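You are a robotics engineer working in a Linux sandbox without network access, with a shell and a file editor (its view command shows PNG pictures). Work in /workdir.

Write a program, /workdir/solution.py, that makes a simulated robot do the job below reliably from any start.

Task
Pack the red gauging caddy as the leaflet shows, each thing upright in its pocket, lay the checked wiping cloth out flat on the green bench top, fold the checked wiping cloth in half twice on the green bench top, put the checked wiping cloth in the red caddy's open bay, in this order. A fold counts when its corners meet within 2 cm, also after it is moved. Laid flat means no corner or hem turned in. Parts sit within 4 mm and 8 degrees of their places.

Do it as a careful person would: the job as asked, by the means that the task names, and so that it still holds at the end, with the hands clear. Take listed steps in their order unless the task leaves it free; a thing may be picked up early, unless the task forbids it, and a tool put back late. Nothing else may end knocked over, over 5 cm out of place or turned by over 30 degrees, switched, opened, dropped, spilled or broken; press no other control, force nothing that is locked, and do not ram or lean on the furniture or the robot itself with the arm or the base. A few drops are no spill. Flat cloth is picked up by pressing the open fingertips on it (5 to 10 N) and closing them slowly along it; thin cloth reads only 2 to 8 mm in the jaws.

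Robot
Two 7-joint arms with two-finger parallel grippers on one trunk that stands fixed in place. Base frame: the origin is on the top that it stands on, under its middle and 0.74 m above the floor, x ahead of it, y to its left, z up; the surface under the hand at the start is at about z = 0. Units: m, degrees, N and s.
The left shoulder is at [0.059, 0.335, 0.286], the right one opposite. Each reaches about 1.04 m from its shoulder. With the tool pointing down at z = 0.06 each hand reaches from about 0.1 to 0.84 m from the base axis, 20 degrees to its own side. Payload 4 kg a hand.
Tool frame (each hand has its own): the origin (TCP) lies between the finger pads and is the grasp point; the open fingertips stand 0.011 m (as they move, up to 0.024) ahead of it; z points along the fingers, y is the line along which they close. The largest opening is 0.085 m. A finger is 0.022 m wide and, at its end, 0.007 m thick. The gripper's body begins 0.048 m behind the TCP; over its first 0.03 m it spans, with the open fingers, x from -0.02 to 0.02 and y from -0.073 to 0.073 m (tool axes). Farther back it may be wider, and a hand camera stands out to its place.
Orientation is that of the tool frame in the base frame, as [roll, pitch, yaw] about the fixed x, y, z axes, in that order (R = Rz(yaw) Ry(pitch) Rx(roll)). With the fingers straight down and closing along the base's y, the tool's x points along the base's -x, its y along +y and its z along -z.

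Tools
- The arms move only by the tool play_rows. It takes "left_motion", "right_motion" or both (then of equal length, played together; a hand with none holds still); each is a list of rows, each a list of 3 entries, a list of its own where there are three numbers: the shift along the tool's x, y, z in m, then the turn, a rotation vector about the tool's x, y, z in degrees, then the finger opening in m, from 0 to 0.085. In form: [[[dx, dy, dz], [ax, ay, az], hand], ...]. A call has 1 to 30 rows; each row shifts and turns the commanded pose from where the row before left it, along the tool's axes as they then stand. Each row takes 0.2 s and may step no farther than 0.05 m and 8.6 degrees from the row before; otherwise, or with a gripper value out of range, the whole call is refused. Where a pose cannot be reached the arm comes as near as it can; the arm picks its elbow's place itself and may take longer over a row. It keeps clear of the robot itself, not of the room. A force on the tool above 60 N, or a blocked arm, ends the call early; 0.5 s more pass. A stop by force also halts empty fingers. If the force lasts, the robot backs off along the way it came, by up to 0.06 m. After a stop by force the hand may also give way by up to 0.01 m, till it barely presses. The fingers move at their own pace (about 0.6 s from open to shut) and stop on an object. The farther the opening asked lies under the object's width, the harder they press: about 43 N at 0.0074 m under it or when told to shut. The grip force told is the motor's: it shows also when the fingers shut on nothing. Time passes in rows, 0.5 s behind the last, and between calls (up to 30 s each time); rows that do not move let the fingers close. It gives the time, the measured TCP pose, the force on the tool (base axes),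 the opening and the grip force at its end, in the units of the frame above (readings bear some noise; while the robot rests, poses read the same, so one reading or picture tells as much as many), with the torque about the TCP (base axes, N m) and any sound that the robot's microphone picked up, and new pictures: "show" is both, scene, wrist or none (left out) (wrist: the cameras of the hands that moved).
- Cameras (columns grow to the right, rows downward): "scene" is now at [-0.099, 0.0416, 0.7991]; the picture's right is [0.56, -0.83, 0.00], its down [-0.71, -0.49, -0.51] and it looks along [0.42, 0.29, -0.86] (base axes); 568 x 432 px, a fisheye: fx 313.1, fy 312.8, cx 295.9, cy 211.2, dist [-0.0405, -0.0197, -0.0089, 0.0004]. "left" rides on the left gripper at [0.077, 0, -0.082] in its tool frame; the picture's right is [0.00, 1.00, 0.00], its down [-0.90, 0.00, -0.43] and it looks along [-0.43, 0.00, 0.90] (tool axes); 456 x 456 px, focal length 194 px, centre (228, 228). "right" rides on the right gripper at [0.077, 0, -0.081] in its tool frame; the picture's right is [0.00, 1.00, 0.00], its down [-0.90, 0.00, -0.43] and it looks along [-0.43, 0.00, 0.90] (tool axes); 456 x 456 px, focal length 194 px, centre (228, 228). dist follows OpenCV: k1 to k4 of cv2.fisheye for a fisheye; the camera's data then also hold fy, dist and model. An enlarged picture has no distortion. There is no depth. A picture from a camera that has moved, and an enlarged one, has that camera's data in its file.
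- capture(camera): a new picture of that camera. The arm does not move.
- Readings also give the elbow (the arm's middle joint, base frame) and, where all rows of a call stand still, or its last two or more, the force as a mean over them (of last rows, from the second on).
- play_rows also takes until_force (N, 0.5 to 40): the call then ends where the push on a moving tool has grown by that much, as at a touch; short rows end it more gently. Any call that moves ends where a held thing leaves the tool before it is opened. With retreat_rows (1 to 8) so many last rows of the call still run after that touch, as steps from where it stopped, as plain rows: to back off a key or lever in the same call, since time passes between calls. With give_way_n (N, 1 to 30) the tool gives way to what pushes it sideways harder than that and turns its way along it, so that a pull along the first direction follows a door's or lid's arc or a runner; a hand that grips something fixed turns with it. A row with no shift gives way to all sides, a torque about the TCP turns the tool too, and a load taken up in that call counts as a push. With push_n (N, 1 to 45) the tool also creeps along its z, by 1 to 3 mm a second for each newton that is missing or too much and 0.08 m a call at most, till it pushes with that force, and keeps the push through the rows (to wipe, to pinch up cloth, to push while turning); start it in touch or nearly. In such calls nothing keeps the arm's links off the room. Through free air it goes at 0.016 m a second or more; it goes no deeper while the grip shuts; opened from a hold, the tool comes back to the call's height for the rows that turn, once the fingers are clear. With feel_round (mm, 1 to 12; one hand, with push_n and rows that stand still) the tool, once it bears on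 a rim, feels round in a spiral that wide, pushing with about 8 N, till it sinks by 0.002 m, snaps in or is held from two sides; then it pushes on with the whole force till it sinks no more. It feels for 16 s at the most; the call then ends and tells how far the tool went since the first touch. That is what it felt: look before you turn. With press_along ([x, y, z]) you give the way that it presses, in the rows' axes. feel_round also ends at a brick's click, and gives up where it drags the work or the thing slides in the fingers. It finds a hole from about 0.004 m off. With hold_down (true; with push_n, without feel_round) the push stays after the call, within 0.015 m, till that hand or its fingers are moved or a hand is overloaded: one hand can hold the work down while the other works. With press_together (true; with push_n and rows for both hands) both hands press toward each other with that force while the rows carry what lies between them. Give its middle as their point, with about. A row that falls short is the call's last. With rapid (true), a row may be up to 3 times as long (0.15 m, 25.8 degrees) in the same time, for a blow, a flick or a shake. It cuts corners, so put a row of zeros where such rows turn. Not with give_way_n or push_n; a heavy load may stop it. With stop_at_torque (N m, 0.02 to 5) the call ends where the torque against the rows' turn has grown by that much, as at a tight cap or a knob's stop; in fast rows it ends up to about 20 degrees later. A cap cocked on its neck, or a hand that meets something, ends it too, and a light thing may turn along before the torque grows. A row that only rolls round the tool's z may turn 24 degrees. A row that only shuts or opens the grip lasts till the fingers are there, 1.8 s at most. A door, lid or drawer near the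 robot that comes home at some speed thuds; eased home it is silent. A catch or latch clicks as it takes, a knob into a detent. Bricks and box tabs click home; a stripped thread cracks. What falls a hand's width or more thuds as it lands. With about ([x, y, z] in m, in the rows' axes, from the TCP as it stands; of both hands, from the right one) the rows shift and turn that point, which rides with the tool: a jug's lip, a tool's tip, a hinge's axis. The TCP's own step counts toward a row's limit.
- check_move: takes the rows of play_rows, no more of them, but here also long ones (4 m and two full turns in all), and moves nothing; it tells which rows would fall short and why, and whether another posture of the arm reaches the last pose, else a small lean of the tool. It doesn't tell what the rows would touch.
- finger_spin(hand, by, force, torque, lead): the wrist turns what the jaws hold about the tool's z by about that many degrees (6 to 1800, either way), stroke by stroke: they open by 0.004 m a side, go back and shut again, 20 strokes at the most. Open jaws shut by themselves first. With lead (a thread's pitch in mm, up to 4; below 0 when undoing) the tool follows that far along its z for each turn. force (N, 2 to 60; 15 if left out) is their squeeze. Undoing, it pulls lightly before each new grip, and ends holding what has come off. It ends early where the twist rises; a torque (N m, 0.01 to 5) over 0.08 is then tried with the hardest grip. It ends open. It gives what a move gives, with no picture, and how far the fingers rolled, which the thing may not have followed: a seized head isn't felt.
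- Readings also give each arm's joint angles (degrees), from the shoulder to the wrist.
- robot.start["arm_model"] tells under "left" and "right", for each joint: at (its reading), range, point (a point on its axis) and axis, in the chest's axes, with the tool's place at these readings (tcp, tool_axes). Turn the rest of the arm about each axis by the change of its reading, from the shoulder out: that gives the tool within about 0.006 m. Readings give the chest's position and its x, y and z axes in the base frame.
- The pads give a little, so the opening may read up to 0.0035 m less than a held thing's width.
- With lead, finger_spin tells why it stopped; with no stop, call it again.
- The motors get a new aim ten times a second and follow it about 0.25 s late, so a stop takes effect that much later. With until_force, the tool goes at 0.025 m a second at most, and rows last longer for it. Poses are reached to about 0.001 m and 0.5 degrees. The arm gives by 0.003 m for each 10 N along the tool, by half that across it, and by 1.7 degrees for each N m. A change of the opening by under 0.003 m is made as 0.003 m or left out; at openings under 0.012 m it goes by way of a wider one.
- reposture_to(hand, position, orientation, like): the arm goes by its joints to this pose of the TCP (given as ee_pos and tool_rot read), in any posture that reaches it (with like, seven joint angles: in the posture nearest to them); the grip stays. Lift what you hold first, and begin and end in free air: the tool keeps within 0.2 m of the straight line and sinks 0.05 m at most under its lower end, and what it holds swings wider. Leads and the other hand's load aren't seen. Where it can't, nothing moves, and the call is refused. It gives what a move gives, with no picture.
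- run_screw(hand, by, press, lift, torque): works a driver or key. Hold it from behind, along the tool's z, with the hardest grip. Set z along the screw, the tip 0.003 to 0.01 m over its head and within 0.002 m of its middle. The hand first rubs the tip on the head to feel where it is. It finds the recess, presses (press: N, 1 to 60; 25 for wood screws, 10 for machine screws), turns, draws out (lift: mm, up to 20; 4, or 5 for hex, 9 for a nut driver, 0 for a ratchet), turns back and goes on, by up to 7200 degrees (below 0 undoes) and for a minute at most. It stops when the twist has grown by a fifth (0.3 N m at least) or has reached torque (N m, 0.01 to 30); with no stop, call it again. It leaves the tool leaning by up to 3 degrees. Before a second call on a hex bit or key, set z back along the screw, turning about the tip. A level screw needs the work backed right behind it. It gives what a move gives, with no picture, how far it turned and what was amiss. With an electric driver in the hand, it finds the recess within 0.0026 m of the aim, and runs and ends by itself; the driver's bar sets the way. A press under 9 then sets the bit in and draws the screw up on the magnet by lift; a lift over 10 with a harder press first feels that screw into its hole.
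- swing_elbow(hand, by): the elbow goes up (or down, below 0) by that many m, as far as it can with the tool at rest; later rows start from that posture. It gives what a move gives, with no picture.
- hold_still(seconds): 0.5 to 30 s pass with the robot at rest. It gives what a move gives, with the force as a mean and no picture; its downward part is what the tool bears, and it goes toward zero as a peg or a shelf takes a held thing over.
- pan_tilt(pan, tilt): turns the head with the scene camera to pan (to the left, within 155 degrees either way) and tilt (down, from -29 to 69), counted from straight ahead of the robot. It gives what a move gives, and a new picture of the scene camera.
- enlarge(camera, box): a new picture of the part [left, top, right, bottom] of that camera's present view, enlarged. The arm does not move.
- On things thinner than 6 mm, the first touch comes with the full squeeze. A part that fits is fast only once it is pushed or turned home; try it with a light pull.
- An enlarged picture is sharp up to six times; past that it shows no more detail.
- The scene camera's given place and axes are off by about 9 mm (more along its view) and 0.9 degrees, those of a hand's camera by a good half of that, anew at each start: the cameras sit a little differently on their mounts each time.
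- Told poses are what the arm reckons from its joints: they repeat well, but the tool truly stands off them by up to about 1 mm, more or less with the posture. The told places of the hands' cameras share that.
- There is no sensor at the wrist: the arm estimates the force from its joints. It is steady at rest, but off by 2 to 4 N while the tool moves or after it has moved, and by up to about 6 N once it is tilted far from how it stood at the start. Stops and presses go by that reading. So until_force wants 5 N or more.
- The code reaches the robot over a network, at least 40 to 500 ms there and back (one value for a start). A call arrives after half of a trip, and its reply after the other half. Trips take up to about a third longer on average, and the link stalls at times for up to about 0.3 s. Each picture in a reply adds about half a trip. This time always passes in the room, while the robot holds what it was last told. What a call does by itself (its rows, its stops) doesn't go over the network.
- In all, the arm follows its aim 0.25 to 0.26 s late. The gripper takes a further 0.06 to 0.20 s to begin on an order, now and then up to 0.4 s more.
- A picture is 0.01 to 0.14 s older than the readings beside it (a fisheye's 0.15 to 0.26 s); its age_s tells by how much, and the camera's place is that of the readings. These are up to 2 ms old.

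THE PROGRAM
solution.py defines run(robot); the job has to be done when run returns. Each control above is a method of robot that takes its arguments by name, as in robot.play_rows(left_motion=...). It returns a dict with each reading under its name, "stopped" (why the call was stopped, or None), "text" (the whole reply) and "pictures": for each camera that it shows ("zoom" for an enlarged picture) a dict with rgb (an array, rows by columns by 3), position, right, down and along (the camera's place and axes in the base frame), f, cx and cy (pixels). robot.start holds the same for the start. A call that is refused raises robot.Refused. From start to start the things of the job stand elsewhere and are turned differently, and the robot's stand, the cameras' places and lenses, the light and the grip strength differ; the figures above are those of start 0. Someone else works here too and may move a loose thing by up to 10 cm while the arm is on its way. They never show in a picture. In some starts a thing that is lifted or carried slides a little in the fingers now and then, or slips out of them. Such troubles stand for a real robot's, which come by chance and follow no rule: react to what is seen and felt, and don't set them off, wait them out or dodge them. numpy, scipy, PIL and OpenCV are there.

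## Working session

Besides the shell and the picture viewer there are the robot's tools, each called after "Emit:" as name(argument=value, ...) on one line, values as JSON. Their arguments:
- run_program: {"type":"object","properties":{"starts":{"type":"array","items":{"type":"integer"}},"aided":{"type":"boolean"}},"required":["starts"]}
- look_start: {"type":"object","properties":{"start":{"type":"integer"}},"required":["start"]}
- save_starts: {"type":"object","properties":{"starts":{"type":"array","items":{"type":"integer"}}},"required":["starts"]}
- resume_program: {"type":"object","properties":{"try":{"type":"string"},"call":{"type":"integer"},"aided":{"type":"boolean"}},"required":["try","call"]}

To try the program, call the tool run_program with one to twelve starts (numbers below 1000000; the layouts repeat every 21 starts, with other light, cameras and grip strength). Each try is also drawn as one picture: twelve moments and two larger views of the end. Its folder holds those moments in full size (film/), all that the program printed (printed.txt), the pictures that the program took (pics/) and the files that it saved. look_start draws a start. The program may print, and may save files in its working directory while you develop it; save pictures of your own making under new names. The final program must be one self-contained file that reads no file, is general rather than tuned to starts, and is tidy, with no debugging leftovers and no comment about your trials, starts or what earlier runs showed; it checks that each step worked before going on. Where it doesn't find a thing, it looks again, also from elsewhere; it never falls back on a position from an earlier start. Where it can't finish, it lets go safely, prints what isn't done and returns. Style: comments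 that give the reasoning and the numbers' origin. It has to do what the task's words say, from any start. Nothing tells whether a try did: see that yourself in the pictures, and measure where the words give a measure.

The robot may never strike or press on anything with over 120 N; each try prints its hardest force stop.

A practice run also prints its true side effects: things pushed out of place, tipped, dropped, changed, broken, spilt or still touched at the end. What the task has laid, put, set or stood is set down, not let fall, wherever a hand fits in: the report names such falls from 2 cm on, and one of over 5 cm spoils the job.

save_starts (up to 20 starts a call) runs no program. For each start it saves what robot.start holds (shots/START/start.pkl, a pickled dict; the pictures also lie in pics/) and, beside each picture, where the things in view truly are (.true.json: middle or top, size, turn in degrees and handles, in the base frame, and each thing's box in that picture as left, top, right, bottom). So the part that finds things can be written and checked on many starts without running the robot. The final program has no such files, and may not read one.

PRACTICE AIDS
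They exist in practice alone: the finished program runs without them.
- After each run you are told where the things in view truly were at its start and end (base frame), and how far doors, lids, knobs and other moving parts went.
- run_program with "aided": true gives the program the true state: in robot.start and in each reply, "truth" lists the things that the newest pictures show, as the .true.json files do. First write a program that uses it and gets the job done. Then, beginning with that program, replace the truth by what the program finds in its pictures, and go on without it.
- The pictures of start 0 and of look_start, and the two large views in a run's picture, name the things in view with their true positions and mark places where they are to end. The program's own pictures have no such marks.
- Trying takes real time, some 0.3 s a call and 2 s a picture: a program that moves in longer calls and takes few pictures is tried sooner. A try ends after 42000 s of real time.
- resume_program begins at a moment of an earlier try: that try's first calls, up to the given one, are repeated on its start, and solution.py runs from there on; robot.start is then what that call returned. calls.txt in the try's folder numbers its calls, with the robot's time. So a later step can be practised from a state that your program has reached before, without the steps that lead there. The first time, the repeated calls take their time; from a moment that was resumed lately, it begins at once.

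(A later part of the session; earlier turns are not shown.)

```bash
cd /workdir && sed -n 288,522p src/p3.py
```

```text
                room.things.append(Thing(kind, place))
            elif near and near[0].kind is kind:
                near[0].place = place
            else:
                continue
            if kind is THERMOMETER and self.thermometer_spot is None:
                room.holder = flat(place.at)

    def missing(self):
        kinds = [kind for kind, _, _ in POCKETS]
        for thing in self.room.things:
            kinds.remove(thing.kind.upright)
        return kinds

    def patches(self):
        """The middles of the bench's parts, from the caddy's near side on."""
        bench = self.room.bench
        return [bench.at(self.room.caddy.at @ bench.u + shift, np.interp(share, (0, 1), (bench.wall, bench.edge)))
                for shift in (-0.25, 0.1, -0.55, 0.45) for share in (0.7, 0.3)]

    def scene_views(self):
        for hand in HANDS:
            self.park(hand)
        wide = self.rig.look("scene")
        for centre in self.patches():
            close = self.rig.look_closely("scene", wide, centre + patch((-0.17, 0.17), (-0.17, 0.17), 0.04, 2))
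            yield TopView(close, centre, 0.32, 0.001)

    def hand_views(self):
        for centre, hand in itertools.product(self.patches()[:4], HANDS):
            if length(flat(centre - SHOULDER[hand])) > 0.25:
                self.park(OTHER[hand])
                self.travel(hand, *self.viewpoint(hand, centre, 0.42), OPEN)
                yield TopView(self.rig.look(hand), centre, 0.5, 0.001)

    def strays(self, view, kind):
        """Where something of this kind seems to stand or lie, apart from the known things."""
        known = np.any([view.silhouette(thing.place.world(thing.kind.body)) for thing in self.room.things]
                       + [~view.seen], 0)
        return [(share, Thing(rest, place)) for rest in [kind] + FALLEN[kind] for place, share in self.spot(view, rest)
                if view.read(known, place.world(rest.painted), 1.0).mean() < 0.5]

    def look_at(self, point, distance, side):
        """A close view of a point from above, past the leaflet, and a little from that
        side or the opposite one."""
        options, around = [], point + rings((0.03, 0.02))
        for hand, turn in itertools.product(HANDS, range(60, 301, 30)):
            back = -towards(bearing(point - SHOULDER[hand]) + turn)
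            at, rot = self.viewpoint(hand, point + back * 0.04, distance, turn)
            gap = self.room.clearance([at], np.array([rot]), hand_balls(OPEN))[0]
            rays = np.linspace(around, at + rot @ CAMERA_AT, 20)
            hidden = np.mean(self.room.leaflet_gap(rays).min(0) < 0)
            merit = (min(gap, 0.02) + 0.01 * abs(back @ side) - 0.03 * hidden - 0.02 * rot[2, 2] - 0.1 * crowding(hand, at)
                     - 0.00002 * abs(turn - 180) + 0.002 * (not self.is_parked(hand)))
            options.append((merit, hand, at, rot))
        for _, hand, at, rot in sorted(options, key=lambda option: -option[0])[:4]:
            self.park(OTHER[hand])
            if self.travel(hand, at, rot, OPEN):
                break
        close = self.rig.look_closely(hand, self.rig.look(hand), point + rings((0.3 * distance, 0), (0.03, 0.13)))
        return TopView(close, point, 0.2, 0.0005)

    def examine(self, kind, point):
        """Find a thing near a point and tell how it rests; from afar a lying thing can
        look like a standing one. The second view is from its thinner side."""
        side = NO_LEAN
        for distance, least in ((0.36, 0.45), (0.26, 0.6)):
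            found = [stray for stray in self.strays(self.look_at(point, distance, side), kind) if stray[0] > least]
            if not found:
                return False
            thing = max(found, key=lambda stray: stray[0])[1]
            point = flat(thing.place.at)
            side = towards(thing.place.yaw + 90 * np.ptp(thing.kind.body, axis=0)[:2].argmin())
        self.room.things.append(thing)
        return True

    def search(self, views):
        """Examine the likeliest patches of each missing thing's colour."""
        for kind in self.missing():
            hints = sorted((hint for view in views for hint in self.strays(view, kind)), key=lambda hint: -hint[0])
            tried = []
            for share, hint in hints:
                if share > 0.3 and len(tried) < 3 and all(length(hint.place.at - at) > 0.06 for at in tried):
                    tried.append(hint.place.at)
                    if self.examine(kind, flat(hint.place.at)):
                        break

    def survey(self, first=False):
        """Find all loose things afresh: by the scene camera, and what it misses by the
        hands' cameras. Later on, whatever is not where it was may have fallen over."""
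        room = self.room
        before, room.things = room.things, [thing for thing in room.things if thing.packed]
        for source, least in ((self.scene_views, 0.72), (self.hand_views, 0.62)):
            if self.missing():
                views = []
                for view in source():
                    views.append(view)
                    self.observe(view, least)
                    if not self.missing():
                        break
                if not first:
                    room.things = [thing for thing in room.things if any(
                        old.kind is thing.kind and length(old.place.at - thing.place.at) < 0.01 for old in before)]
                    self.search(views)
                    before = before + room.things


# ---------------------------------------------------------------- packing

CARRY_HEIGHT = 0.11  # of a carried thing's foot: over all but the thermometer
SQUEEZE = 0.008      # asked under a thing's width: the jaws' full 43 N
TILTS = (0, 15, -15, 28, -28, 40, -40)


@dataclass
class Grip:
    """How a thing is taken and put in. The tool leans the same way at both ends,
    about its closing line, so the pads stay upright and so does the thing."""
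    hand: str
    tip: float      # height of the fingertips over the thing's foot
    width: float
    slack: float    # room on each side of the thing on the way down
    tilt: float
    taking: float = 0.0
    putting: float = 0.0
    merit: float = 0.0
    shift: float = 0.0  # of the jaws along a fallen thing

    @property
    def opening(self):
        return self.width + 2 * self.slack

    def resembles(self, other):
        return ((self.hand, self.tilt, self.shift) == (other.hand, other.tilt, other.shift)
                and abs(wrap(self.taking - other.taking)) < 40)

    def pose(self, foot, heading):
        """The thing's axis crosses the pads' middle line 0.01 from their tips."""
        rot = attitude(heading, towards(heading) * self.tilt)
        height = self.tip - 0.01 * rot[2, 2] + 0.011 * abs(rot[2, 0])
        return foot + UP * height + rot[:, 2] * (0.01 - fingertip(self.width)), rot

    def on(self, thing):
        """The pose in which the thing is taken."""
        return self.pose(thing.place.world([self.shift, 0, 0]), self.taking)

    def approach(self, thing, heading):
        """The TCP's places for the last look, just over the thing, and at the grip."""
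        point, rot = self.pose(thing.place.world([self.shift, 0, 0]), heading)
        over = point + UP * (thing.kind.height + 0.01 - self.tip)
        back = (max(0.125, thing.kind.height + 0.045) - self.tip) / rot[2, 2]
        return [point + rot[:, 2] * back, over, point], rot

    def loaded_balls(self, thing):
        """The hand's balls with those of the thing that it holds."""
        point, rot = self.on(thing)
        load = (thing.place.world(thing.kind.body) - point) @ rot
        return np.vstack([hand_balls(self.width), np.column_stack([load, np.zeros(len(load))])])


class Packer(Worker):
    """Puts the things into their pockets, in the leaflet's order."""

    held = None  # the thing that is in a hand, and the grip on it

    def seat(self, step):
        """Where the foot of that step's thing belongs."""
        return self.room.caddy.world(flat(POCKETS[step][1]) + UP * POCKET_FLOOR)

    def rate(self, grip, headings, stations, balls, **options):
        """The clearance at each heading, or -1 where the arm cannot follow."""
        ways = [stations(heading) for heading in headings]
        rots = np.array([rot for _, rot in ways])
        gaps = np.min([self.room.clearance(points, rots, balls, **options)
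                       for points in zip(*[points for points, _ in ways])], 0)
        fine = [all(in_reach(grip.hand, point, rot) and 30 < wrist_turn(grip.hand, point, heading) < 330
                    for point in points) for (points, rot), heading in zip(ways, headings)]
        return np.where(fine, gaps, -1.0)

    def taking_gaps(self, thing, grip, headings):
        return self.rate(grip, headings, lambda heading: grip.approach(thing, heading),
                         hand_balls(grip.opening), but=thing, low=thing.kind.fallen)

    def grips(self, thing, step):
        """The ways to move a thing to its pocket. Clearance counts up to 0.012;
        beyond that an upright hand, a free arm and short moves decide."""
        kind, seat, found = thing.kind, self.seat(step), []
        for hand, (rank, (tip, width)), tilt in itertools.product(HANDS, enumerate(kind.grips), TILTS):
            grip = Grip(hand, tip, width, 0.004, tilt)
            takes = puts = np.arange(0.0, 360.0, 15.0)
            if not kind.round:
                square = np.array([90, 270] if width < SLOT_LENGTH / 2 else [0, 180])
                takes, puts = thing.place.yaw + square, self.room.caddy.yaw + square

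            def lowering(heading):
                point, rot = grip.pose(seat, heading)
                return [point + UP * CARRY_HEIGHT, point], rot

            # The fingertips end just over the block by design, so it is left out.
            put = self.rate(grip, puts, lowering, hand_balls(grip.opening), but=thing, caddy=False)
            turns = [np.array([wrist_turn(hand, at, heading) for heading in headings])
                     for at, headings in ((thing.place.at, takes), (seat, puts))]
            cost = (0.002 * rank + 0.0001 * abs(tilt) + 0.002 * self.is_parked(hand) + 0.1 * crowding(hand, thing.place.at)
                    + 0.00001 * (abs(turns[0][:, None] - turns[1][None]) + abs(turns[0][:, None] - 180)))
            for slack in (0.007, 0.004) if put.max() > 0 else ():
                gaps = np.minimum(self.taking_gaps(thing, Grip(hand, tip, width, slack, tilt), takes)[:, None], put)
                merit = np.where(gaps > 0.001, np.minimum(gaps, 0.012) + slack / 2 - cost, -1)
                for _ in range(2):
                    i, j = np.unravel_index(merit.argmax(), merit.shape)
                    if merit[i, j] > -1:
                        found.append(Grip(hand, tip, width, slack, tilt, takes[i], puts[j], merit[i, j]))
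                    merit[abs(wrap(takes - takes[i])) < 50] = -1
        return found

    def carrying(self, thing, grip, start, goal):
        """The way from a pose to where the held thing hangs over its goal."""
        over = (goal[0] + UP * CARRY_HEIGHT, goal[1])
        return self.room.route(grip.hand, start, over, grip.loaded_balls(thing), but=thing)

    def arm_agrees(self, thing, grip, goal):
        """Whether the robot confirms the whole move, with 0.012 to spare toward its trunk."""
        rig = self.rig
        points, rot = grip.approach(thing, grip.taking)
        lifted = points[-1] + UP * CARRY_HEIGHT
        way = self.room.route(grip.hand, rig.pose(grip.hand), (points[0], rot), hand_balls(OPEN))[::2]
        way += [(point, rot, None) for point in points + [lifted + unit(flat(POLE_AXIS - lifted)) * 0.012]]
        way += self.carrying(thing, grip, (lifted, rot), goal)[::2]
        return rig.can_follow(grip.hand, way + [(*goal, None)])

    def make_room_for(self, hand):
        self.park(OTHER[hand])
        if self.rig.is_twisted(hand):
            self.park(hand)

    def plan(self, step, failed):
```

```bash
cd /workdir && cat src/p0.py src/p1.py
```

```text
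"""Pack the gauging caddy, then spread, fold and stow the wiping cloth.

Lengths are in metres and angles in degrees, in the robot's base frame unless
said otherwise. Every place is found in the pictures; only the sizes of the
things and of the robot are built in.
"""
import itertools
from dataclasses import dataclass

import cv2
import numpy as np
from scipy import ndimage
from scipy.optimize import least_squares
from scipy.spatial.transform import Rotation


class GiveUp(Exception):
    """A step has failed and cannot be put right."""


# ---------------------------------------------------------------- geometry

UP = np.array([0.0, 0.0, 1.0])
NO_LEAN = np.zeros(3)
HANDS = ("left", "right")
OTHER = {"left": "right", "right": "left"}
SHOULDER = {"left": np.array([0.059, 0.335, 0.286]),
            "right": np.array([0.059, -0.335, 0.286])}
# From the arm model: the wrist lies 0.31 behind the TCP, and the elbow's range
# keeps it 0.245 to 0.729 from the shoulder. Both ends are given a margin.
WRIST_TO_TCP = 0.31
WRIST_RANGE = (0.258, 0.703)
OPEN = 0.085


def length(v):
    return float(np.linalg.norm(v))


def unit(v):
    return np.asarray(v, float) / length(v)


def flat(v):
    """The point or vector, or several, with the height taken away."""
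    return np.asarray(v, float)[..., :2] @ np.eye(2, 3)


def bearing(v):
    return float(np.degrees(np.arctan2(v[1], v[0])))


def towards(angle):
    """The level unit vector with that bearing."""
    return np.array([np.cos(np.radians(angle)), np.sin(np.radians(angle)), 0.0 * angle])


def wrap(angle):
    return (angle + 180) % 360 - 180


def left_of(v):
    return np.array([-v[1], v[0], 0.0])


def yawed(angle):
    """The rotation matrix about the upright axis."""
    return np.array([towards(angle), towards(angle + 90), UP]).T


def tilted(lean):
    """The rotation that tips the upright axis along `lean`, by its length."""
    return Rotation.from_rotvec(left_of(lean), degrees=True).as_matrix()


def attitude(heading, lean=NO_LEAN):
    """The tool's rotation: fingers down, its camera on the side away from
    `heading`, and then its body tipped along the level vector `lean`."""
    return tilted(lean) @ yawed(heading) @ np.diag([-1.0, 1.0, -1.0])


def heading_and_lean(rot):
    """The inverse of attitude()."""
    body = -rot[:, 2]
    spread = length(body[:2])
    lean = flat(body) / max(spread, 1e-9) * np.degrees(np.arctan2(spread, body[2]))
    return bearing(-(tilted(-lean) @ rot)[:, 0]), lean


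def wrist_turn(hand, point, heading):
    """How far the last joint stands from its stop, 0 to 360. It cannot pass
    the heading that points straight away from the arm's own base."""
    return (heading - bearing(point - SHOULDER[hand])) % 360


def wrist_distance(hand, point, rot):
    return length(point - rot[:, 2] * WRIST_TO_TCP - SHOULDER[hand])


def in_reach(hand, point, rot):
    return WRIST_RANGE[0] <= wrist_distance(hand, point, rot) <= WRIST_RANGE[1]


def lean_to_reach(hand, point):
    """The least lean, to or from the arm's base, that brings a TCP in reach."""
    outward = unit(flat(point - SHOULDER[hand]))
    for angle in sorted(range(-60, 45), key=abs):
        rot = attitude(0, outward * angle)
        if in_reach(hand, point, rot):
            return outward * angle
    return NO_LEAN


def fingertip(opening):
    """How far the fingertips stand ahead of the TCP. They swing on links of
    0.057, from 0.011 when open to 0.024 when shut."""
    return 0.024 - 0.057 * (0.995 - np.sqrt(1 - (opening / 0.114 - 0.1) ** 2))


@dataclass
class Place:
    """Where something stands: its foot's middle and its turn."""
    at: np.ndarray
    yaw: float = 0.0

    def world(self, points):
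        return np.asarray(points) @ yawed(self.yaw).T + self.at

    def local(self, points):
        return (np.asarray(points) - self.at) @ yawed(self.yaw)

    def moved(self, change):
        """This place shifted by change[:2] and turned by change[2], if given."""
        return Place(self.at + flat(change), self.yaw + sum(change[2:]))


# ---------------------------------------------------------------- pictures

class Picture:
    """A picture with its camera's place, corrected by the mount's error: a
    shift and a rotation vector (radians) in the axes of `carrier`. `card` holds
    the bench top's tones as this camera shows them."""

    def __init__(self, data, carrier, error, card):
        self.data, self.card = data, card
        self.rgb = data["rgb"].astype(np.float32)
        self.clipped = (self.rgb.min(-1) > 249).mean()
        self.carrier = carrier
        self.correct(error)

    def correct(self, error):
        data = self.data
        twist = Rotation.from_rotvec(self.carrier @ error[3:]).as_matrix()
        self.eye = np.array(data["position"]) + self.carrier @ error[:3]
        self.axes = np.array([data["right"], data["down"], data["along"]]) @ twist.T

    def pixel(self, points):
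        """Column and row of points; whole numbers are the pixels' middles."""
        data = self.data
        seen = (points - self.eye) @ self.axes.T
        if data.get("model") == "fisheye":
            radius = np.maximum(np.hypot(seen[..., 0], seen[..., 1]), 1e-9)
            angle = np.arctan2(radius, seen[..., 2])
            bend = 1 + sum(k * angle ** (2 * i + 2) for i, k in enumerate(data["dist"]))
            # Beyond 1.1 rad the lens formula folds back into the picture.
            scale = np.where(angle < 1.1, angle * bend / radius, 1e6)
        else:
            scale = 1 / np.maximum(seen[..., 2], 1e-6)
        focal = [data["f"], data.get("fy", data["f"])]
        return seen[..., :2] * scale[..., None] * focal + [data["cx"] - 0.5, data["cy"] - 0.5]

    def on_level(self, pixels, height):
        """Where the rays of pixels meet a level (for pictures without distortion)."""
        data = self.data
        slope = (pixels + 0.5 - [data["cx"], data["cy"]]) / data["f"]
        rays = slope @ self.axes[:2] + self.axes[2]
        return self.eye + rays * ((height - self.eye[2]) / rays[..., 2])[..., None]


def tones(rgb):
    """Lightness, warmth and greenness, as logarithms: exposure and colour cast
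    then only add a constant to each."""
    red, green, blue = np.moveaxis(np.log(rgb), -1, 0)
    return np.stack([green, (red - blue) / 2, green - (red + blue) / 2], -1)


BENCH_WARM, BENCH_GREEN = -0.03, 0.14  # the bench top's tones next to white paper


def bench_tones(rgb, about=None):
    """The bench top serves as the grey card for exposure and colour cast. Without a hint
    it is taken to be the greenest tenth of the picture, less its small vivid things."""
    sample = tones(cv2.blur(np.float32(rgb), (5, 5))[::4, ::4] + 4).reshape(-1, 3)
    sample = sample[sample[:, 0] > 4.0]
    if about is None:
        about = np.median(sample[np.argsort(-sample[:, 2])[len(sample) // 50:len(sample) // 10]], 0) - [0, 0, 0.015]
    bench = (abs(sample[:, 1] - about[1]) < 0.14) & (abs(sample[:, 2] - about[2] - 0.03) < 0.08)
    return np.median(sample[bench], 0) if bench.sum() > 50 else about


class TopView:
    """A picture redrawn on a level plane, as a map with square cells. Taller
    things appear as the shadows that a lamp at the camera would cast."""

    def __init__(self, picture, centre, half, cell, height=0.0):
        self.eye, self.cell, self.height = picture.eye, cell, height
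        self.origin = flat(centre) - [half, half, -height]
        size = int(2 * half / cell) + 1
        self.grid = self.points(np.dstack(np.meshgrid(np.arange(size), np.arange(size))))
        source = picture.pixel(self.grid).astype(np.float32)
        limit = np.array(picture.rgb.shape[1::-1]) - 1
        self.seen = ((source >= 0) & (source <= limit)).all(-1)
        self.rgb = cv2.remap(picture.rgb, np.clip(source, -9, 9999), None, cv2.INTER_LINEAR)
        light, warm, green = bench_tones(picture.rgb, picture.card) - [0, BENCH_WARM, BENCH_GREEN]
        smooth = cv2.GaussianBlur(self.rgb, (0, 0), 0.8)
        balanced = (smooth + 4) / np.exp([light + warm - green, light, light - warm - green], dtype=np.float32)
        # A clipped colour is at least as strong as the other two, so white stays white under a cast.
        balanced = np.where(smooth > 249, balanced.max(-1, keepdims=True), balanced)
        self.light, self.warm, self.green = np.moveaxis(tones(balanced), -1, 0)

    def points(self, cells):
        cells = np.asarray(cells, float)
        return self.origin + self.cell * np.concatenate([cells, cells[..., :1] * 0], -1)

    def cells(self, points):
        """The cells that hide, or are hidden by, points at any height."""
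        rays = points - self.eye
        stretch = (self.height - self.eye[2]) / np.minimum(rays[..., 2:], -1e-3)
        return (self.eye + rays * stretch - self.origin)[..., :2] / self.cell

    def read(self, layer, points, outside=0.0):
        cells = self.cells(points)
        return ndimage.map_coordinates(np.asarray(layer, np.float32), [cells[..., 1], cells[..., 0]],
                                       order=1, cval=outside)

    def coloured(self, hue, span, strength):
        """Cells whose hue (0 orange, 90 green, 180 blue) is that, and strong enough."""
        off = wrap(np.degrees(np.arctan2(self.green, self.warm)) - hue)
        return self.seen & (abs(off) < span) & (np.hypot(self.green, self.warm) > strength)

    def bench(self):
        return (self.seen & (abs(self.green - BENCH_GREEN) < 0.075) & (abs(self.warm - BENCH_WARM) < 0.1)
                & (self.light > -0.9))

    def disc(self, diameter):
        size = 2 * max(1, round(diameter / self.cell / 2)) + 1
        return cv2.getStructuringElement(cv2.MORPH_ELLIPSE, (size, size))

    def opened(self, mask, diameter):
        """The mask without its parts narrower than that."""
        return cv2.morphologyEx(mask.astype(np.uint8), cv2.MORPH_OPEN, self.disc(diameter)) > 0

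    def closed(self, mask, diameter):
        """The mask with its gaps narrower than that filled."""
        return cv2.morphologyEx(mask.astype(np.uint8), cv2.MORPH_CLOSE, self.disc(diameter)) > 0

    def grown(self, mask, diameter):
        return cv2.dilate(mask.astype(np.uint8), self.disc(diameter)) > 0

    def silhouette(self, points):
        """The mask of the cells that a convex body covers."""
        mask = np.zeros(self.seen.shape, np.uint8)
        corners = np.clip(hull(self.cells(points)), -30000, 30000)
        return cv2.fillConvexPoly(mask, np.round(corners).astype(np.int32), 1) > 0

    def blobs(self, mask, least_area):
        """The outlines of a mask's connected parts, as cells, largest first."""
        found, _ = cv2.findContours(mask.astype(np.uint8), cv2.RETR_EXTERNAL, cv2.CHAIN_APPROX_SIMPLE)
        found = [c[:, 0].astype(np.float32) for c in found
                 if cv2.contourArea(c) * self.cell ** 2 > least_area]
        return sorted(found, key=cv2.contourArea, reverse=True)


def hull(cells):
    return cv2.convexHull(np.asarray(cells, np.float32))[:, 0]


def overlap(one, other):
    """The shared area of two convex outlines over the area that either covers."""
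    shared, _ = cv2.intersectConvexConvex(one, other)
    return shared / max(cv2.contourArea(one) + cv2.contourArea(other) - shared, 1e-9)


COMPASS = np.array([towards(a)[:2] for a in range(0, 360, 10)]).T


def fit_outline(view, blob, points, start, turns, tolerance):
    """Shift (and turn) a convex body until its silhouette reaches as far as the
    blob in every direction. Directions that are off by more than the tolerance
    count little, so a part may be hidden. Gives the place and the overlap."""
    reach = (blob @ COMPASS).max(0) + 0.5

    def outline(change):
        return view.cells(start.moved(change).world(points))

    def misfit(change):
        return ((outline(change) @ COMPASS).max(0) - reach) * view.cell

    steps = np.array([0.0002, 0.0002, 0.2][:2 + turns])
    change = np.zeros(len(steps))
    for softness in (8, 4, 2, 1, 1, 1):
        error = misfit(change)
        slopes = np.array([misfit(change + step) - error for step in np.diag(steps)]).T
        weight = 1 / np.hypot(1, error / (tolerance * softness))
        change = change - steps * np.linalg.lstsq(slopes * weight[:, None], error * weight, rcond=1e-3)[0]
    return start.moved(change), overlap(hull(outline(change)), hull(blob))


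def climb(score, place, step, least):
    """The nearest best place, by steps that halve whenever none of them helps."""
    best = score(place)
    while step >= least:
        tries = [place.moved(np.multiply(way, [step, step, step * 400]))
                 for way in itertools.product((-1, 0, 1), repeat=3) if any(way)]
        scores = [score(other) for other in tries]
        if max(scores) > best:
            best, place = max(scores), tries[int(np.argmax(scores))]
        else:
            step /= 2
    return place, best


def fit_marks(view, marks, starts):
    """The place where a thing's marks (pairs of a mask and of points that should
    lie in it) fit best, and the share that do. Blurred masks draw it near first."""
    fits = [(place, 0.0) for place in starts]
    for blur, keep in ((0.015, 6), (0.007, 3), (0.003, 1)):
        layers = [(cv2.GaussianBlur(mask.astype(np.float32), (0, 0), blur / view.cell), points)
                  for mask, points in marks]

        def score(place):
            return np.mean([view.read(layer, place.world(points)).mean() for layer, points in layers])

        places = sorted((place for place, _ in fits), key=score, reverse=True)[:keep]
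        fits = [climb(score, place, blur, blur / 4) for place in places]
    return fits[0] if fits else (None, 0.0)


# ---------------------------------------------------------------- moving and looking

# The robot stops with these words also when cloth that clung to an open finger drops off.
LEFT_THE_TOOL = "left the tool"


def turning(begin, change, count):
    """The tool's rotation before each of `count` even steps of its heading and
    lean, and each step as a rotation vector in the tool's own axes."""
    rots = np.array([attitude(state[0], state[1:]) for state in np.linspace(begin, begin + change, count + 1)])
    return rots[:-1], Rotation.from_matrix(np.swapaxes(rots[:-1], 1, 2) @ rots[1:]).as_rotvec(degrees=True)


class Rig:
    """The robot, driven by poses in the base frame. A way is a list of stations:
    the TCP's place, the tool's rotation and the opening (None: as before)."""

    def __init__(self, robot):
        self.robot = robot
        self.last = robot.start
        self.asked = {hand: OPEN for hand in HANDS}
        self.mount = {camera: np.zeros(6) for camera in HANDS + ("scene",)}
        self.card = {camera: bench_tones(robot.start["pictures"][camera]["rgb"]) for camera in self.mount}
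        self.metered = set()

    def pose(self, hand):
        rot = Rotation.from_euler("xyz", self.last[hand + "_tool_rot"], degrees=True)
        return np.array(self.last[hand + "_ee_pos"]), rot.as_matrix()

    def is_at(self, hand, point, within):
        return length(self.pose(hand)[0] - point) < within

    def is_turned(self, hand, rot):
        return Rotation.from_matrix(self.pose(hand)[1].T @ rot).magnitude() < np.radians(4)

    def width(self, hand):
        return self.last[hand + "_grip_width"]

    def rows(self, ways, step, turn):
        """Rows for one or both hands along their ways, in step with each other.
        The tool turns the way round that keeps the last joint off its stop."""
        rows = {hand: [] for hand in ways}
        now = {hand: (*self.pose(hand), self.asked[hand]) for hand in ways}
        for stations in zip(*ways.values()):
            legs, count = {}, 1
            for hand, (goal, rot, opening) in zip(ways, stations):
                point, before, was = now[hand]
                now[hand] = (goal, before if rot is None else rot, was if opening is None else opening)
                (heading, lean), (new_heading, new_lean) = map(heading_and_lean, (before, now[hand][1]))
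                swing = (wrist_turn(hand, goal, new_heading) - wrist_turn(hand, point, heading)
                         + wrap(bearing(goal - SHOULDER[hand]) - bearing(point - SHOULDER[hand])))
                legs[hand] = (goal - point, np.array([heading, *lean]), np.array([swing, *(new_lean - lean)]))
                # Turning and leaning add up unevenly, so the fastest quarter counts.
                angle = 4.12 * np.linalg.norm(turning(*legs[hand][1:], 4)[1], axis=1).max()
                count = max(count, int(np.ceil(max(length(goal - point) / step, angle / turn))))
            for hand, (shift, begin, change) in legs.items():
                rows[hand] += [[(rot.T @ shift / count).tolist(), twist.tolist(), float(now[hand][2])]
                               for rot, twist in zip(*turning(begin, change, count))]
        return rows

    def play(self, rows, **options):
        """Play rows, 30 to a call. Gives the reason for an early stop, or None."""
        for first in range(0, len(next(iter(rows.values()))), 30):
            part = {hand + "_motion": rows[hand][first:first + 30] for hand in rows}
            self.last = self.robot.play_rows(**part, **options)
            for hand in rows:
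                self.asked[hand] = part[hand + "_motion"][-1][2]
            if self.last["stopped"]:
                return self.last["stopped"]
        return None

    def move(self, hand, way, step=0.045, turn=8.3, **options):
        """A row may step 0.05 and turn 8.6 degrees; the defaults stay just under."""
        return self.play(self.rows({hand: way}, step, turn), **options)

    def jaws(self, hand, openings, **options):
        """Stand still and go through these openings, one to a row."""
        return self.play({hand: [[[0, 0, 0], [0, 0, 0], float(w)] for w in openings]}, **options)

    def rise(self, hand, height, opening=None):
        """Go straight up to that height, unless the TCP is higher already."""
        point = self.pose(hand)[0]
        way = [(flat(point) + UP * max(height, point[2]), None, opening)]
        if LEFT_THE_TOOL in (self.move(hand, way) or ""):
            self.move(hand, way)

    def joints(self, hand):
        return np.array(self.last[hand + "_joint angles"])

    def is_twisted(self, hand):
        """Rows let the elbow drift to one side, until a joint meets its stop."""
        return abs(self.joints(hand)[2]) > 40

    def pose_at(self, hand, joints):
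        """The tool's pose at these joint angles, by the arm's model."""
        model = self.robot.start["arm_model"][hand]
        point, rot = np.array(model["tcp"]), np.array(model["tool_axes"]).T
        for axis, on, at, angle in list(zip(model["axis"], model["point"], model["at"], joints))[::-1]:
            turn = Rotation.from_rotvec(unit(axis) * (angle - at), degrees=True).as_matrix()
            point, rot = on + turn @ (point - on), turn @ rot
        return point + self.robot.start["chest position"], rot

    def untwist(self, hand, point, rot):
        """Go by the joints to a pose in free air, with the elbow straight over the
        line from shoulder to wrist. The two arms count their turns opposite ways.
        Where the robot refuses so wide a swing, it is made in parts."""
        sign = 1 if hand == "right" else -1
        swing = bearing(point - rot[:, 2] * WRIST_TO_TCP - SHOULDER[hand])
        roll = wrist_turn(hand, point, heading_and_lean(rot)[0]) - 180
        like = np.array([sign * swing, 20, 0, 70, 0, 90 - length(heading_and_lean(rot)[1]) * 0.7, sign * roll])
        for parts in (1, 3, 5):
            between = np.linspace(self.joints(hand), like, parts + 1)[1:]
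            try:
                for joints, (at, turned) in zip(between, [self.pose_at(hand, q) for q in between[:-1]] + [(point, rot)]):
                    self.last = self.robot.reposture_to(
                        hand=hand, position=at.tolist(), like=joints.tolist(),
                        orientation=Rotation.from_matrix(turned).as_euler("xyz", degrees=True).tolist())
                return
            except self.robot.Refused:
                continue

    def can_follow(self, hand, way):
        rows = self.rows({hand: way}, 1.0, 60)[hand]
        try:
            reply = self.robot.check_move(**{hand + "_motion": rows})
        except self.robot.Refused:
            return False
        return not reply.get(hand + " hand would fall short")

    def picture(self, camera, data):
        axes = np.array([data["right"], data["down"], data["along"]]).T
        carrier = axes if camera == "scene" else self.pose(camera)[1]
        return Picture(data, carrier, self.mount[camera], self.card[camera])

    def look(self, camera):
        return self.picture(camera, self.robot.capture(camera=camera)["pictures"][camera])

    def enlarge(self, camera, wide, middle, half):
        size = np.array(wide.rgb.shape[1::-1])
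        half = int(np.clip(half, 40, size.min() // 2))
        x, y = np.clip(middle, half, size - half).astype(int).tolist()
        reply = self.robot.enlarge(camera=camera, box=[x - half, y - half, x + half, y + half])
        return self.picture(camera, reply["pictures"]["zoom"])

    def meter(self, camera, wide):
        """A camera's enlargements keep the exposure of their first three. In strong
        light these show the brightest patch, or the bench would later clip to white."""
        self.metered.add(camera)
        brightness = cv2.blur(wide.rgb[..., 1], (81, 81))
        for _ in range(3 * (brightness.max() > 170)):
            self.enlarge(camera, wide, np.unravel_index(brightness.argmax(), brightness.shape)[::-1], 40)

    def look_closely(self, camera, wide, points):
        """An enlarged picture of the part of `wide` that shows these points. The
        exposure flickers by a tenth, so a much clipped one is taken again."""
        if camera not in self.metered:
            self.meter(camera, wide)
        pixels, pictures = wide.pixel(points), []
        while len(pictures) < 4 and all(picture.clipped > 0.15 for picture in pictures):
            pictures.append(self.enlarge(camera, wide, (pixels.min(0) + pixels.max(0)) / 2,
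                                         np.ptp(pixels, axis=0).max() / 2 + 6))
        return min(pictures, key=lambda picture: picture.clipped)
```

```bash
cd /workdir && cat src/p2.py; cat src/p9.py
```

```text
# ---------------------------------------------------------------- the rigid things

def rings(*profile):
    """Points on a turned body, from pairs of radius and height."""
    return np.array([towards(a) * r + UP * z for r, z in profile for a in range(0, 360, 15)])


def block(size, rounding=0.0):
    """Points on a box that stands on the origin, with rounded edges."""
    signs = np.array(list(itertools.product((-1, 1), repeat=3)))
    core = signs * (np.array(size) / 2 - rounding) + UP * size[2] / 2
    ball = [unit(v) for v in itertools.product((-1, 0, 1), repeat=3) if any(v)]
    return np.unique((core[:, None] + rounding * np.array(ball)).reshape(-1, 3), axis=0)


@dataclass(frozen=True, eq=False)
class Kind:
    """One sort of thing; the sizes are measured from close pictures."""
    name: str
    tiers: tuple       # radius and top of the cylinders that enclose it, from the foot up
    painted: np.ndarray  # points on the part that has the tell-tale colour
    colour: tuple      # its hue, the span allowed round it, and its least strength
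    banded: bool       # whether a label or band may cut that colour in two
    grips: tuple       # heights for the fingertips and the widths there, best first
    round: bool = True
    fallen = False

    @property
    def height(self):
        return self.tiers[-1][1]

    @property
    def upright(self):
        return self

    @property
    def body(self):
        """Points all over the thing."""
        if not self.round:
            return self.painted
        return rings(*[(radius, z) for radius, top in self.tiers for z in np.linspace(0, top, 4)])[::3]

    def laid(self, points):
        return points


class Fallen:
    """A kind that lies on its side, with its top along its place's x. The place is
    under the point where the jaws take it, a little above its centre of mass."""
    fallen, round = True, False

    def __init__(self, upright, spin):
        self.upright, self.name, self.colour, self.banded = upright, upright.name, upright.colour, upright.banded
        self.turn = tilted(towards(0) * 90) @ yawed(spin)
        _, across, level = (upright.body @ self.turn.T).max(0)
        self.foot, self.height = np.array([-0.55 * upright.height, 0, level]), 2 * level
        self.body, self.painted = self.laid(upright.body), self.laid(upright.painted)
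        # The fingertips reach 0.014 under its axis, where the bench lets them.
        self.grips = ((max(0.002, level - 0.014), 2 * (upright.tiers[0][0] if upright.round else across)),)

    def laid(self, points):
        """Points of the standing thing, where they are when it lies."""
        return points @ self.turn.T + self.foot


BOTTLE = Kind("dip bottle", ((0.023, 0.076), (0.014, 0.095)),
              rings((0.01375, 0.079), (0.01375, 0.094), (0.013, 0.095)), (184, 30, 0.28), False,
              ((0.042, 0.045), (0.052, 0.045), (0.080, 0.0275)))
TAPE = Kind("dip tape", ((0.031, 0.064),), block((0.024, 0.060, 0.064), 0.004), (35, 20, 0.36), False,
            ((0.036, 0.024), (0.036, 0.060)), round=False)
GREEN_TUB = Kind("water paste tub", ((0.0195, 0.052),),
                 rings((0.018, 0), (0.019, 0.001), (0.0195, 0.051), (0.0185, 0.052)), (104, 22, 0.33), True,
                 ((0.034, 0.039),))
PINK_TUB = Kind("fuel paste tub", ((0.0165, 0.058),),
                rings((0.015, 0), (0.016, 0.001), (0.0165, 0.057), (0.0155, 0.058)), (-70, 22, 0.24), True,
                ((0.036, 0.033),))
WEIGHT = Kind("dip weight", ((0.011, 0.088),),
              rings((0.010, 0), (0.011, 0.001), (0.011, 0.072), (0.0045, 0.088)), (42, 26, 0.25), True,
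              ((0.048, 0.022), (0.060, 0.022)))
TORCH = Kind("safety torch", ((0.0135, 0.07), (0.016, 0.096)),
             rings((0.0125, 0), (0.0133, 0.001), (0.016, 0.076), (0.016, 0.096)), (2, 19, 0.27), True,
             ((0.070, 0.032),))
THERMOMETER = Kind("cased thermometer", ((0.007, 0.12), (0.009, 0.136)),
                   rings((0.009, 0.121), (0.009, 0.134), (0.0075, 0.136)), None, False,
                   ((0.108, 0.018),))
FALLEN = {kind: [Fallen(kind, spin) for spin in ((0,) if kind.round else (0, 90))]
          for kind in (BOTTLE, TAPE, GREEN_TUB, PINK_TUB, WEIGHT, TORCH, THERMOMETER)}
# On both faces of the tape is a black hub, nearer to its top than to its foot.
HUB_RADIUS, HUB_HEIGHT = 0.0165, 0.037
# The thermometer starts in a black holder that is screwed to the bench.
HOLDER_RADIUS, HOLDER_HEIGHT, HOLDER_FLOOR = 0.0225, 0.05, 0.004

# The caddy's own x runs across it and its y from the pockets to the open bay.
CADDY_SIZE = (0.202, 0.344, 0.038)
BAY_FLOOR, POCKET_FLOOR, BLOCK_TOP = 0.004, 0.008, 0.035
BLOCK_MIDDLE = np.array([0.0, -0.097, BLOCK_TOP])
BAY_MIDDLE = np.array([0.0, 0.071, 0.0])
# The leaflet's steps in their order: what goes where, and the pocket's width.
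POCKETS = [(BOTTLE, (0.068, -0.134), 0.0467), (BOTTLE, (0.006, -0.134), 0.0467),
           (TAPE, (-0.072, -0.130), 0.0248), (GREEN_TUB, (0.070, -0.060), 0.0386),
           (PINK_TUB, (0.018, -0.060), 0.0326), (WEIGHT, (-0.028, -0.054), 0.0224),
           (TORCH, (-0.070, -0.058), 0.0274), (THERMOMETER, (-0.031, -0.098), 0.0144)]
SLOT_LENGTH = 0.0607
# The leaflet is an A3 sheet on an easel; it faces its own +y and leans back.
LEAFLET_HALF, LEAFLET_SIDE = 0.21, ((0.0965, 0.0), (-0.0375, 0.265), (-0.0965, 0.0))
LEAFLET = np.array([[x, y, z] for x in (-LEAFLET_HALF, LEAFLET_HALF) for y, z in LEAFLET_SIDE])


@dataclass
class Bench:
    """The bench top: u runs along it away from the robot, v across it to the
    left, where its edge is free. Both count from the base frame's origin."""
    yaw: float
    near: float
    far: float
    wall: float
    edge: float
    sighted: tuple = ()

    def note_edge(self, edge):
        """Add a near measurement of the free edge. Glare can spoil one, so the median counts."""
        if edge is not None:
            self.sighted += (edge,)
            self.edge = float(np.median(self.sighted))

    @property
    def u(self):
        return towards(self.yaw)

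    @property
    def v(self):
        return towards(self.yaw + 90)

    def at(self, u, v, z=0.0):
        return self.u * u + self.v * v + UP * z

    def corners(self, inset=0.0):
        return np.array([self.at(u, v) for u in (self.near + inset, self.far - inset)
                         for v in (self.wall + inset, self.edge - inset)])


def find_bench(picture):
    """The rectangle round the green that lies about the robot."""
    view = TopView(picture, np.array([0.35, 0.3, 0.0]), 1.0, 0.004)
    parts = view.blobs(view.opened(view.bench(), 0.03), 0.01)
    if not parts:
        return None
    # Arms and things cut the top into pieces; green farther off is something else.
    whole = parts[0]
    for part in parts[1:]:
        if np.linalg.norm(part[:, None] - whole[None], axis=2).min() * view.cell < 0.3:
            whole = np.vstack([whole, part])
    box = view.points(cv2.boxPoints(cv2.minAreaRect(whole)))
    side = max(box[1] - box[0], box[2] - box[1], key=length)
    side = unit(side) * np.sign(side @ box.mean(0))
    along, across = box @ side, box @ left_of(side)
    return Bench(bearing(side), along.min(), along.max(), across.min(), across.max())


def patch(xs, ys, z, count=8):
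    """A grid of points on a level rectangle."""
    return np.array([[x, y, z] for x in np.linspace(*xs, count) for y in np.linspace(*ys, count)])


def find_caddy(view):
    """The caddy from its red bay and the dark block of pockets beside it."""
    red = view.coloured(-32, 20, 0.35)
    dark = view.seen & ~red & ~view.bench() & (view.light < -0.35)
    marks = [(red, patch((-0.09, 0.09), (-0.015, 0.16), 0.02)),
             (dark, patch((-0.092, 0.092), (-0.163, -0.031), BLOCK_TOP))]
    starts = [Place(view.points(bay.mean(0)) - yawed(yaw) @ BAY_MIDDLE, yaw)
              for bay in view.blobs(view.opened(red, 0.03), 0.006)[:3] for yaw in range(0, 360, 30)]
    place, score = fit_marks(view, marks, starts)
    return place if score > 0.6 else None


def find_leaflet(view, bench):
    """The leaflet from the edges of its paper against the bench top. Behind it
    is a wall of the same shade, so the rest of its outline tells nothing."""
    paper = (view.seen & view.silhouette(bench.corners(0.02)) & (view.green < 0.06)
             & (view.light > -0.25) & (np.hypot(view.green, view.warm) < 0.16))
    paper = view.opened(view.closed(view.opened(paper, 0.008), 0.02), 0.04)
    rim = view.grown(paper, 0.012) & view.grown(view.bench() & ~paper, 0.012)
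    near, far = LEAFLET[:3], LEAFLET[3:]
    edges = [np.linspace(near[0], far[0], 36)]
    for foot, top, back in (near, far):
        edges += [np.linspace(foot, (foot + top) / 2, 12), np.linspace(foot, back, 12)]
    # Any corner of the paper may be a corner of the sheet's foot.
    starts = [Place(corner - yawed(bench.yaw + turn) @ foot, bench.yaw + turn)
              for blob in view.blobs(paper, 0.02)
              for corner in view.points(cv2.approxPolyDP(blob, 0.012 / view.cell, True)[:, 0])
              for foot in (near[0], far[0]) for turn in range(-40, 41, 8)]
    place, score = fit_marks(view, [(rim, np.vstack(edges))], starts)
    return place if score > 0.3 else None


def hub_agreement(view, kind, place):
    """How much darker the tape's face is just inside its hub than just outside, 0 to 1."""
    faces = [[place.world(kind.laid(np.roll(rings((HUB_RADIUS + step, x)), 1, 1) + UP * HUB_HEIGHT))
              for step in (-0.002, 0.002)] for x in (-0.012, 0.012)]
    within, around = min(faces, key=lambda face: length(face[0].mean(0) - view.eye))
    dark = view.warm < 0.2
    return max(0.0, view.read(dark, within).mean() - view.read(dark, around).mean())


def stem_agreement(view, kind, place):
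    """For a fallen thing that is known by its cap: how much more the rest of it
    stands out from the bench, just inside its outline, than the bench beside it."""
    radius, top = kind.upright.tiers[0]
    axis = place.world(kind.laid(np.outer(np.linspace(0.05, 0.75, 12) * top, UP)))
    aside = unit(np.cross(axis[-1] - axis[0], axis[0] - view.eye))

    def oddness(offsets):
        points = axis[:, None] + np.outer(np.concatenate([offsets, -offsets]), aside)
        light, warm, green = (view.read(layer, points) for layer in (view.light, view.warm, view.green))
        return np.clip(np.maximum(-light / 0.7, np.hypot(green - BENCH_GREEN, warm - BENCH_WARM) / 0.12), 0, 1).mean()

    return oddness(radius * np.array([0.3, 0.6, 0.8, 0.95])) - oddness(radius + np.array([0.001, 0.003, 0.006]))


def sightings(view, kind, foot=0.0, hidden_below=0.0):
    """All places where something of this kind seems to be, with its foot at that
    height, each with its overlap, best first."""
    white = (view.light > 0.08) & (np.hypot(view.green, view.warm) < 0.09) | (view.rgb.min(-1) > 248)
    white = view.opened(view.seen & white, 0.012)
    if kind.colour is None:
        mask = white
    else:
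        # The caddy's red blurs into other hues at its edges.
        mask = view.coloured(*kind.colour) & ~view.grown(view.opened(view.coloured(-32, 12, 0.4), 0.002), 0.004)
        mask = view.closed(mask, 0.004) if kind.banded else view.opened(mask, 0.002)

    def joined(pairs, gap):
        return [hull(np.vstack([one, other])) for one, other in pairs
                if np.linalg.norm(one[:, None] - other[None], axis=2).min() * view.cell < gap]

    blobs = [hull(blob) for blob in view.blobs(mask, 0.00006)[:12]]
    if kind.banded:
        blobs += joined(itertools.combinations(blobs[:6], 2), 0.07)
    if kind.upright is TORCH:
        # Its lens may glare so that the thin rim round it is lost.
        blobs += joined(itertools.product(blobs, view.blobs(white, 0.0003)[:20]), 0.008)
    points = kind.painted.copy()
    points[:, 2] = np.maximum(points[:, 2], hidden_below - foot)
    middle = (points.min(0) + points.max(0)) / 2
    found = []
    for blob in blobs:
        ray = view.points((blob.min(0) + blob.max(0)) / 2) - view.eye
        at = flat(view.eye + ray * (foot + middle[2] - view.eye[2]) / ray[2]) + UP * foot

        def starts(yaws):
            return [Place(at - yawed(yaw) @ flat(middle), yaw) for yaw in yaws]

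        if kind.fallen and kind.upright in (BOTTLE, THERMOMETER):
            start = max(starts(range(0, 360, 2)), key=lambda place: stem_agreement(view, kind, place))
            place, share = fit_outline(view, blob, points, start, False, 0.0007)
            fits = [(place, share * np.clip(stem_agreement(view, kind, start) / 0.3, 0, 1))]
        else:
            yaws = (0,) if kind.round else range(0, 360 if kind.fallen else 180, 45)
            fits = [fit_outline(view, blob, points, start, not kind.round, 0.0007) for start in starts(yaws)]
        if kind.upright is TAPE:
            fits = [(place, share + 0.1 * hub_agreement(view, kind, place)) for place, share in fits]
        found.append(max(fits, key=lambda fit: fit[1]))
    return sorted(found, key=lambda fit: -fit[1])


# ---------------------------------------------------------------- the pockets as a gauge

def caddy_edges(filled, with_rim):
    """Points on the edges of the pockets from `filled` on, and on the block's
    border; their normals toward the lighter or redder side; which are border."""
    rows = []

    def rectangle(middle, size, border, sides):
        for side in sides:
            normal = towards(side)
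            reach, half = abs(normal[:2]) @ size / 2, abs(normal[1::-1]) @ size / 2 - 0.004
            for shift in np.arange(-half, half, 0.004):
                rows.append((flat(middle) + normal * reach + left_of(normal) * shift, normal, border))

    for kind, middle, width in POCKETS[filled:]:
        if kind.round:
            for angle in np.linspace(0, 360, int(width * 1200), endpoint=False):
                rows.append((flat(middle) + towards(angle) * width / 2, towards(angle), False))
        else:
            rectangle(middle, (width, SLOT_LENGTH), False, (0, 90, 180, 270))
    if with_rim:
        rectangle(BLOCK_MIDDLE, (0.194, 0.142), True, (0, 90, 180, 270))
    points, normals, border = map(np.array, zip(*rows))
    return points + UP * BLOCK_TOP, normals, border


def edge_layers(rgb):
    """What rises across a pocket's edge (lightness) and the border (redness)."""
    logs = np.log(rgb + 5)
    return logs.mean(-1), (logs[..., 0] - logs[..., 1]) / 2


def search_edges(picture, caddy, edges, span):
    """The place within `span` and 6 degrees where most edges rise as they should,
    and the share that do."""
    points, normals, border = edges
    view = TopView(picture, caddy.world(BLOCK_MIDDLE), 0.14 + span, 0.001, BLOCK_TOP)
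    slopes = []
    for layer in edge_layers(view.rgb):
        slope = np.array([ndimage.gaussian_filter(layer, 1.5, order) for order in ((0, 1), (1, 0))])
        slopes.append(slope / np.hypot(np.hypot(*slope), 0.03) * view.seen)
    reach, best = int(span / view.cell), (caddy, -np.inf)
    for turn in np.arange(-6, 6.1, 1.5):
        place = caddy.moved([0, 0, turn])
        corners = np.round(view.cells(place.world(points))).astype(int) - reach
        total = sum(np.tensordot(normal[:2], slopes[int(b)][:, y:y + 2 * reach + 1, x:x + 2 * reach + 1], 1)
                    for (x, y), normal, b in zip(corners, normals @ yawed(place.yaw).T, border))
        y, x = np.unravel_index(total.argmax(), total.shape)
        if total.max() > best[1]:
            best = (place.moved(np.array([x - reach, y - reach]) * view.cell), total.max())
    return best[0], best[1] / len(points)


def snap_edges(picture, caddy, edges, reach):
    """The pixels where the edges truly lie, and which of them were found."""
    points, normals, border = edges
    steps = np.arange(-reach - 0.001, reach + 0.001, 0.0002)
    pixels = picture.pixel(caddy.world(points[:, None] + normals[:, None] * steps[:, None]))
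    light, red = (ndimage.map_coordinates(layer, [pixels[..., 1], pixels[..., 0]], order=1, cval=np.nan)
                  for layer in edge_layers(picture.rgb))
    rise = ndimage.gaussian_filter1d(np.where(border[:, None], red, light), 2, order=1)[:, 5:-5]
    peak = np.nan_to_num(rise).argmax(1)
    found = (np.nan_to_num(rise).max(1) > 0.01) & (peak > 0) & (peak < rise.shape[1] - 1)
    # From the bay's side the block's flank shows, as dark as its top.
    found &= ~(border & (normals[:, 1] > 0.5) & (caddy.local(picture.eye)[1] > points[:, 1]))
    return pixels[np.arange(len(peak)), peak + 5][found], found


def edge_errors(picture, caddy, edges, snapped):
    """How far each found edge lies beside the model's, in units of its scatter."""
    pixels, found = snapped
    off = caddy.local(picture.on_level(pixels, BLOCK_TOP)) - edges[0][found]
    return (off * edges[1][found]).sum(1) / (0.0018 * (picture.eye[2] - BLOCK_TOP))


def softened(errors):
    """Errors whose squares grow only slowly for a wrong edge."""
    return np.sign(errors) * np.sqrt(np.log1p(errors ** 2))


def locate_caddy(picture, guess, filled, span):
    """The caddy's place in one picture, and the share of its edges that agree."""
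    edges = caddy_edges(filled, True)
    caddy, _ = search_edges(picture, guess, edges, span)
    for reach in (0.003, 0.0015):
        snapped = snap_edges(picture, caddy, edges, reach)
        if snapped[1].sum() < 20:
            return guess, 0.0
        fit = least_squares(lambda x: softened(edge_errors(picture, caddy.moved(x), edges, snapped)),
                            np.zeros(3), x_scale=[1, 1, 500])
        caddy = caddy.moved(fit.x)
    return caddy, (abs(fit.fun) < 1.3).sum() / len(edges[0])


def calibrate(pictures, guess, mount_scatter, caddy_known=False):
    """A camera's mount error, the caddy's place and the share of edges that agree,
    from pictures of the empty pockets. Seen with the hand turned different ways,
    the mount's error turns along while the caddy stays."""
    edges, rimmed = caddy_edges(0, False), caddy_edges(0, True)

    def search(picture, depth):
        picture.correct(np.concatenate([picture.carrier.T @ picture.data["along"] * depth, np.zeros(3)]))
        return search_edges(picture, guess, rimmed, 0.05)

    # An error along the view changes the scale, which a plain search cannot bridge.
    depth = max(np.arange(-0.018, 0.019, 0.006), key=lambda d: search(pictures[0], d)[1])
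    places = [search(picture, depth)[0] for picture in pictures]
    # The unknowns count in units of their scatter. Each picture has a small error
    # of its own, since the tool stands up to 1 mm off its told pose.
    scatter = np.concatenate([[1e-5, 1e-5, 1e-3] if caddy_known else [0.05, 0.05, 10], mount_scatter]
                             + [[0.0006] * 3 + [0.0015] * 3] * len(pictures))

    def errors(scaled, snaps, soften):
        unknown = scaled * scatter
        parts = [scaled]
        for picture, snapped, own in zip(pictures, snaps, unknown[9:].reshape(-1, 6)):
            picture.correct(unknown[3:9] + own)
            parts.append(soften(edge_errors(picture, guess.moved(unknown[:3]), edges, snapped)) / 2)
        return np.concatenate(parts)

    scaled = np.zeros(len(scatter))
    for reach, soften in ((0.003, np.asarray), (0.003, softened), (0.0015, softened)):
        snaps = [snap_edges(picture, place, edges, reach) for picture, place in zip(pictures, places)]
        scaled = least_squares(errors, scaled, args=(snaps, soften), max_nfev=15).x
        agreeing = (abs(errors(scaled, snaps, np.asarray)[len(scaled):]) < 1).sum()
        places = [guess.moved((scaled * scatter)[:3])] * len(pictures)
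    return (scaled * scatter)[3:9], places[0], agreeing / len(edges[0]) / len(pictures)


# ---------------------------------------------------------------- the job

class Job(Packer, Folder):
    """The task's steps in their order; each is checked before the next begins."""

    def __init__(self, rig):
        super().__init__(rig)
        self.to_do = ["pack the caddy", "lay the cloth flat", "fold the cloth twice", "put the cloth in the bay"]

    def do(self):
        self.get_bearings()
        self.pack()
        self.to_do.pop(0)
        self.park("right")
        view = self.spread()
        self.to_do.pop(0)
        view, yaw = self.fold_again(*self.fold_once(view))
        self.to_do.pop(0)
        self.stow(view, yaw)
        if not self.is_stowed():
            raise GiveUp("the folded cloth does not lie flat in the bay")
        self.to_do.pop(0)

    def finish(self):
        """Set down whatever a hand still holds, and take both hands away."""
        rig = self.rig
        if self.held:
            thing, grip = self.held
            self.set_down(thing, grip, grip.on(thing))
        pinching = [hand for hand in HANDS if rig.asked[hand] == 0 and rig.width(hand) > 0.001]
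        for hand in pinching:
            point = rig.pose(hand)[0]
            rig.move(hand, [(flat(point) + UP * min(point[2], 0.045), None, None)], step=0.02, until_force=6.0)
        for hand in pinching:
            self.unpinch(hand)
        if self.room and self.room.caddy:
            for hand in HANDS:
                self.park(hand)


def run(robot):
    job = Job(Rig(robot))
    for part in (job.do, job.finish):
        try:
            part()
        except Exception as trouble:  # whatever it is, the hands must still let go
            print("Stopped: %s." % trouble)
    print("Not done: %s." % "; ".join(job.to_do) if job.to_do else "The job is done.")
```

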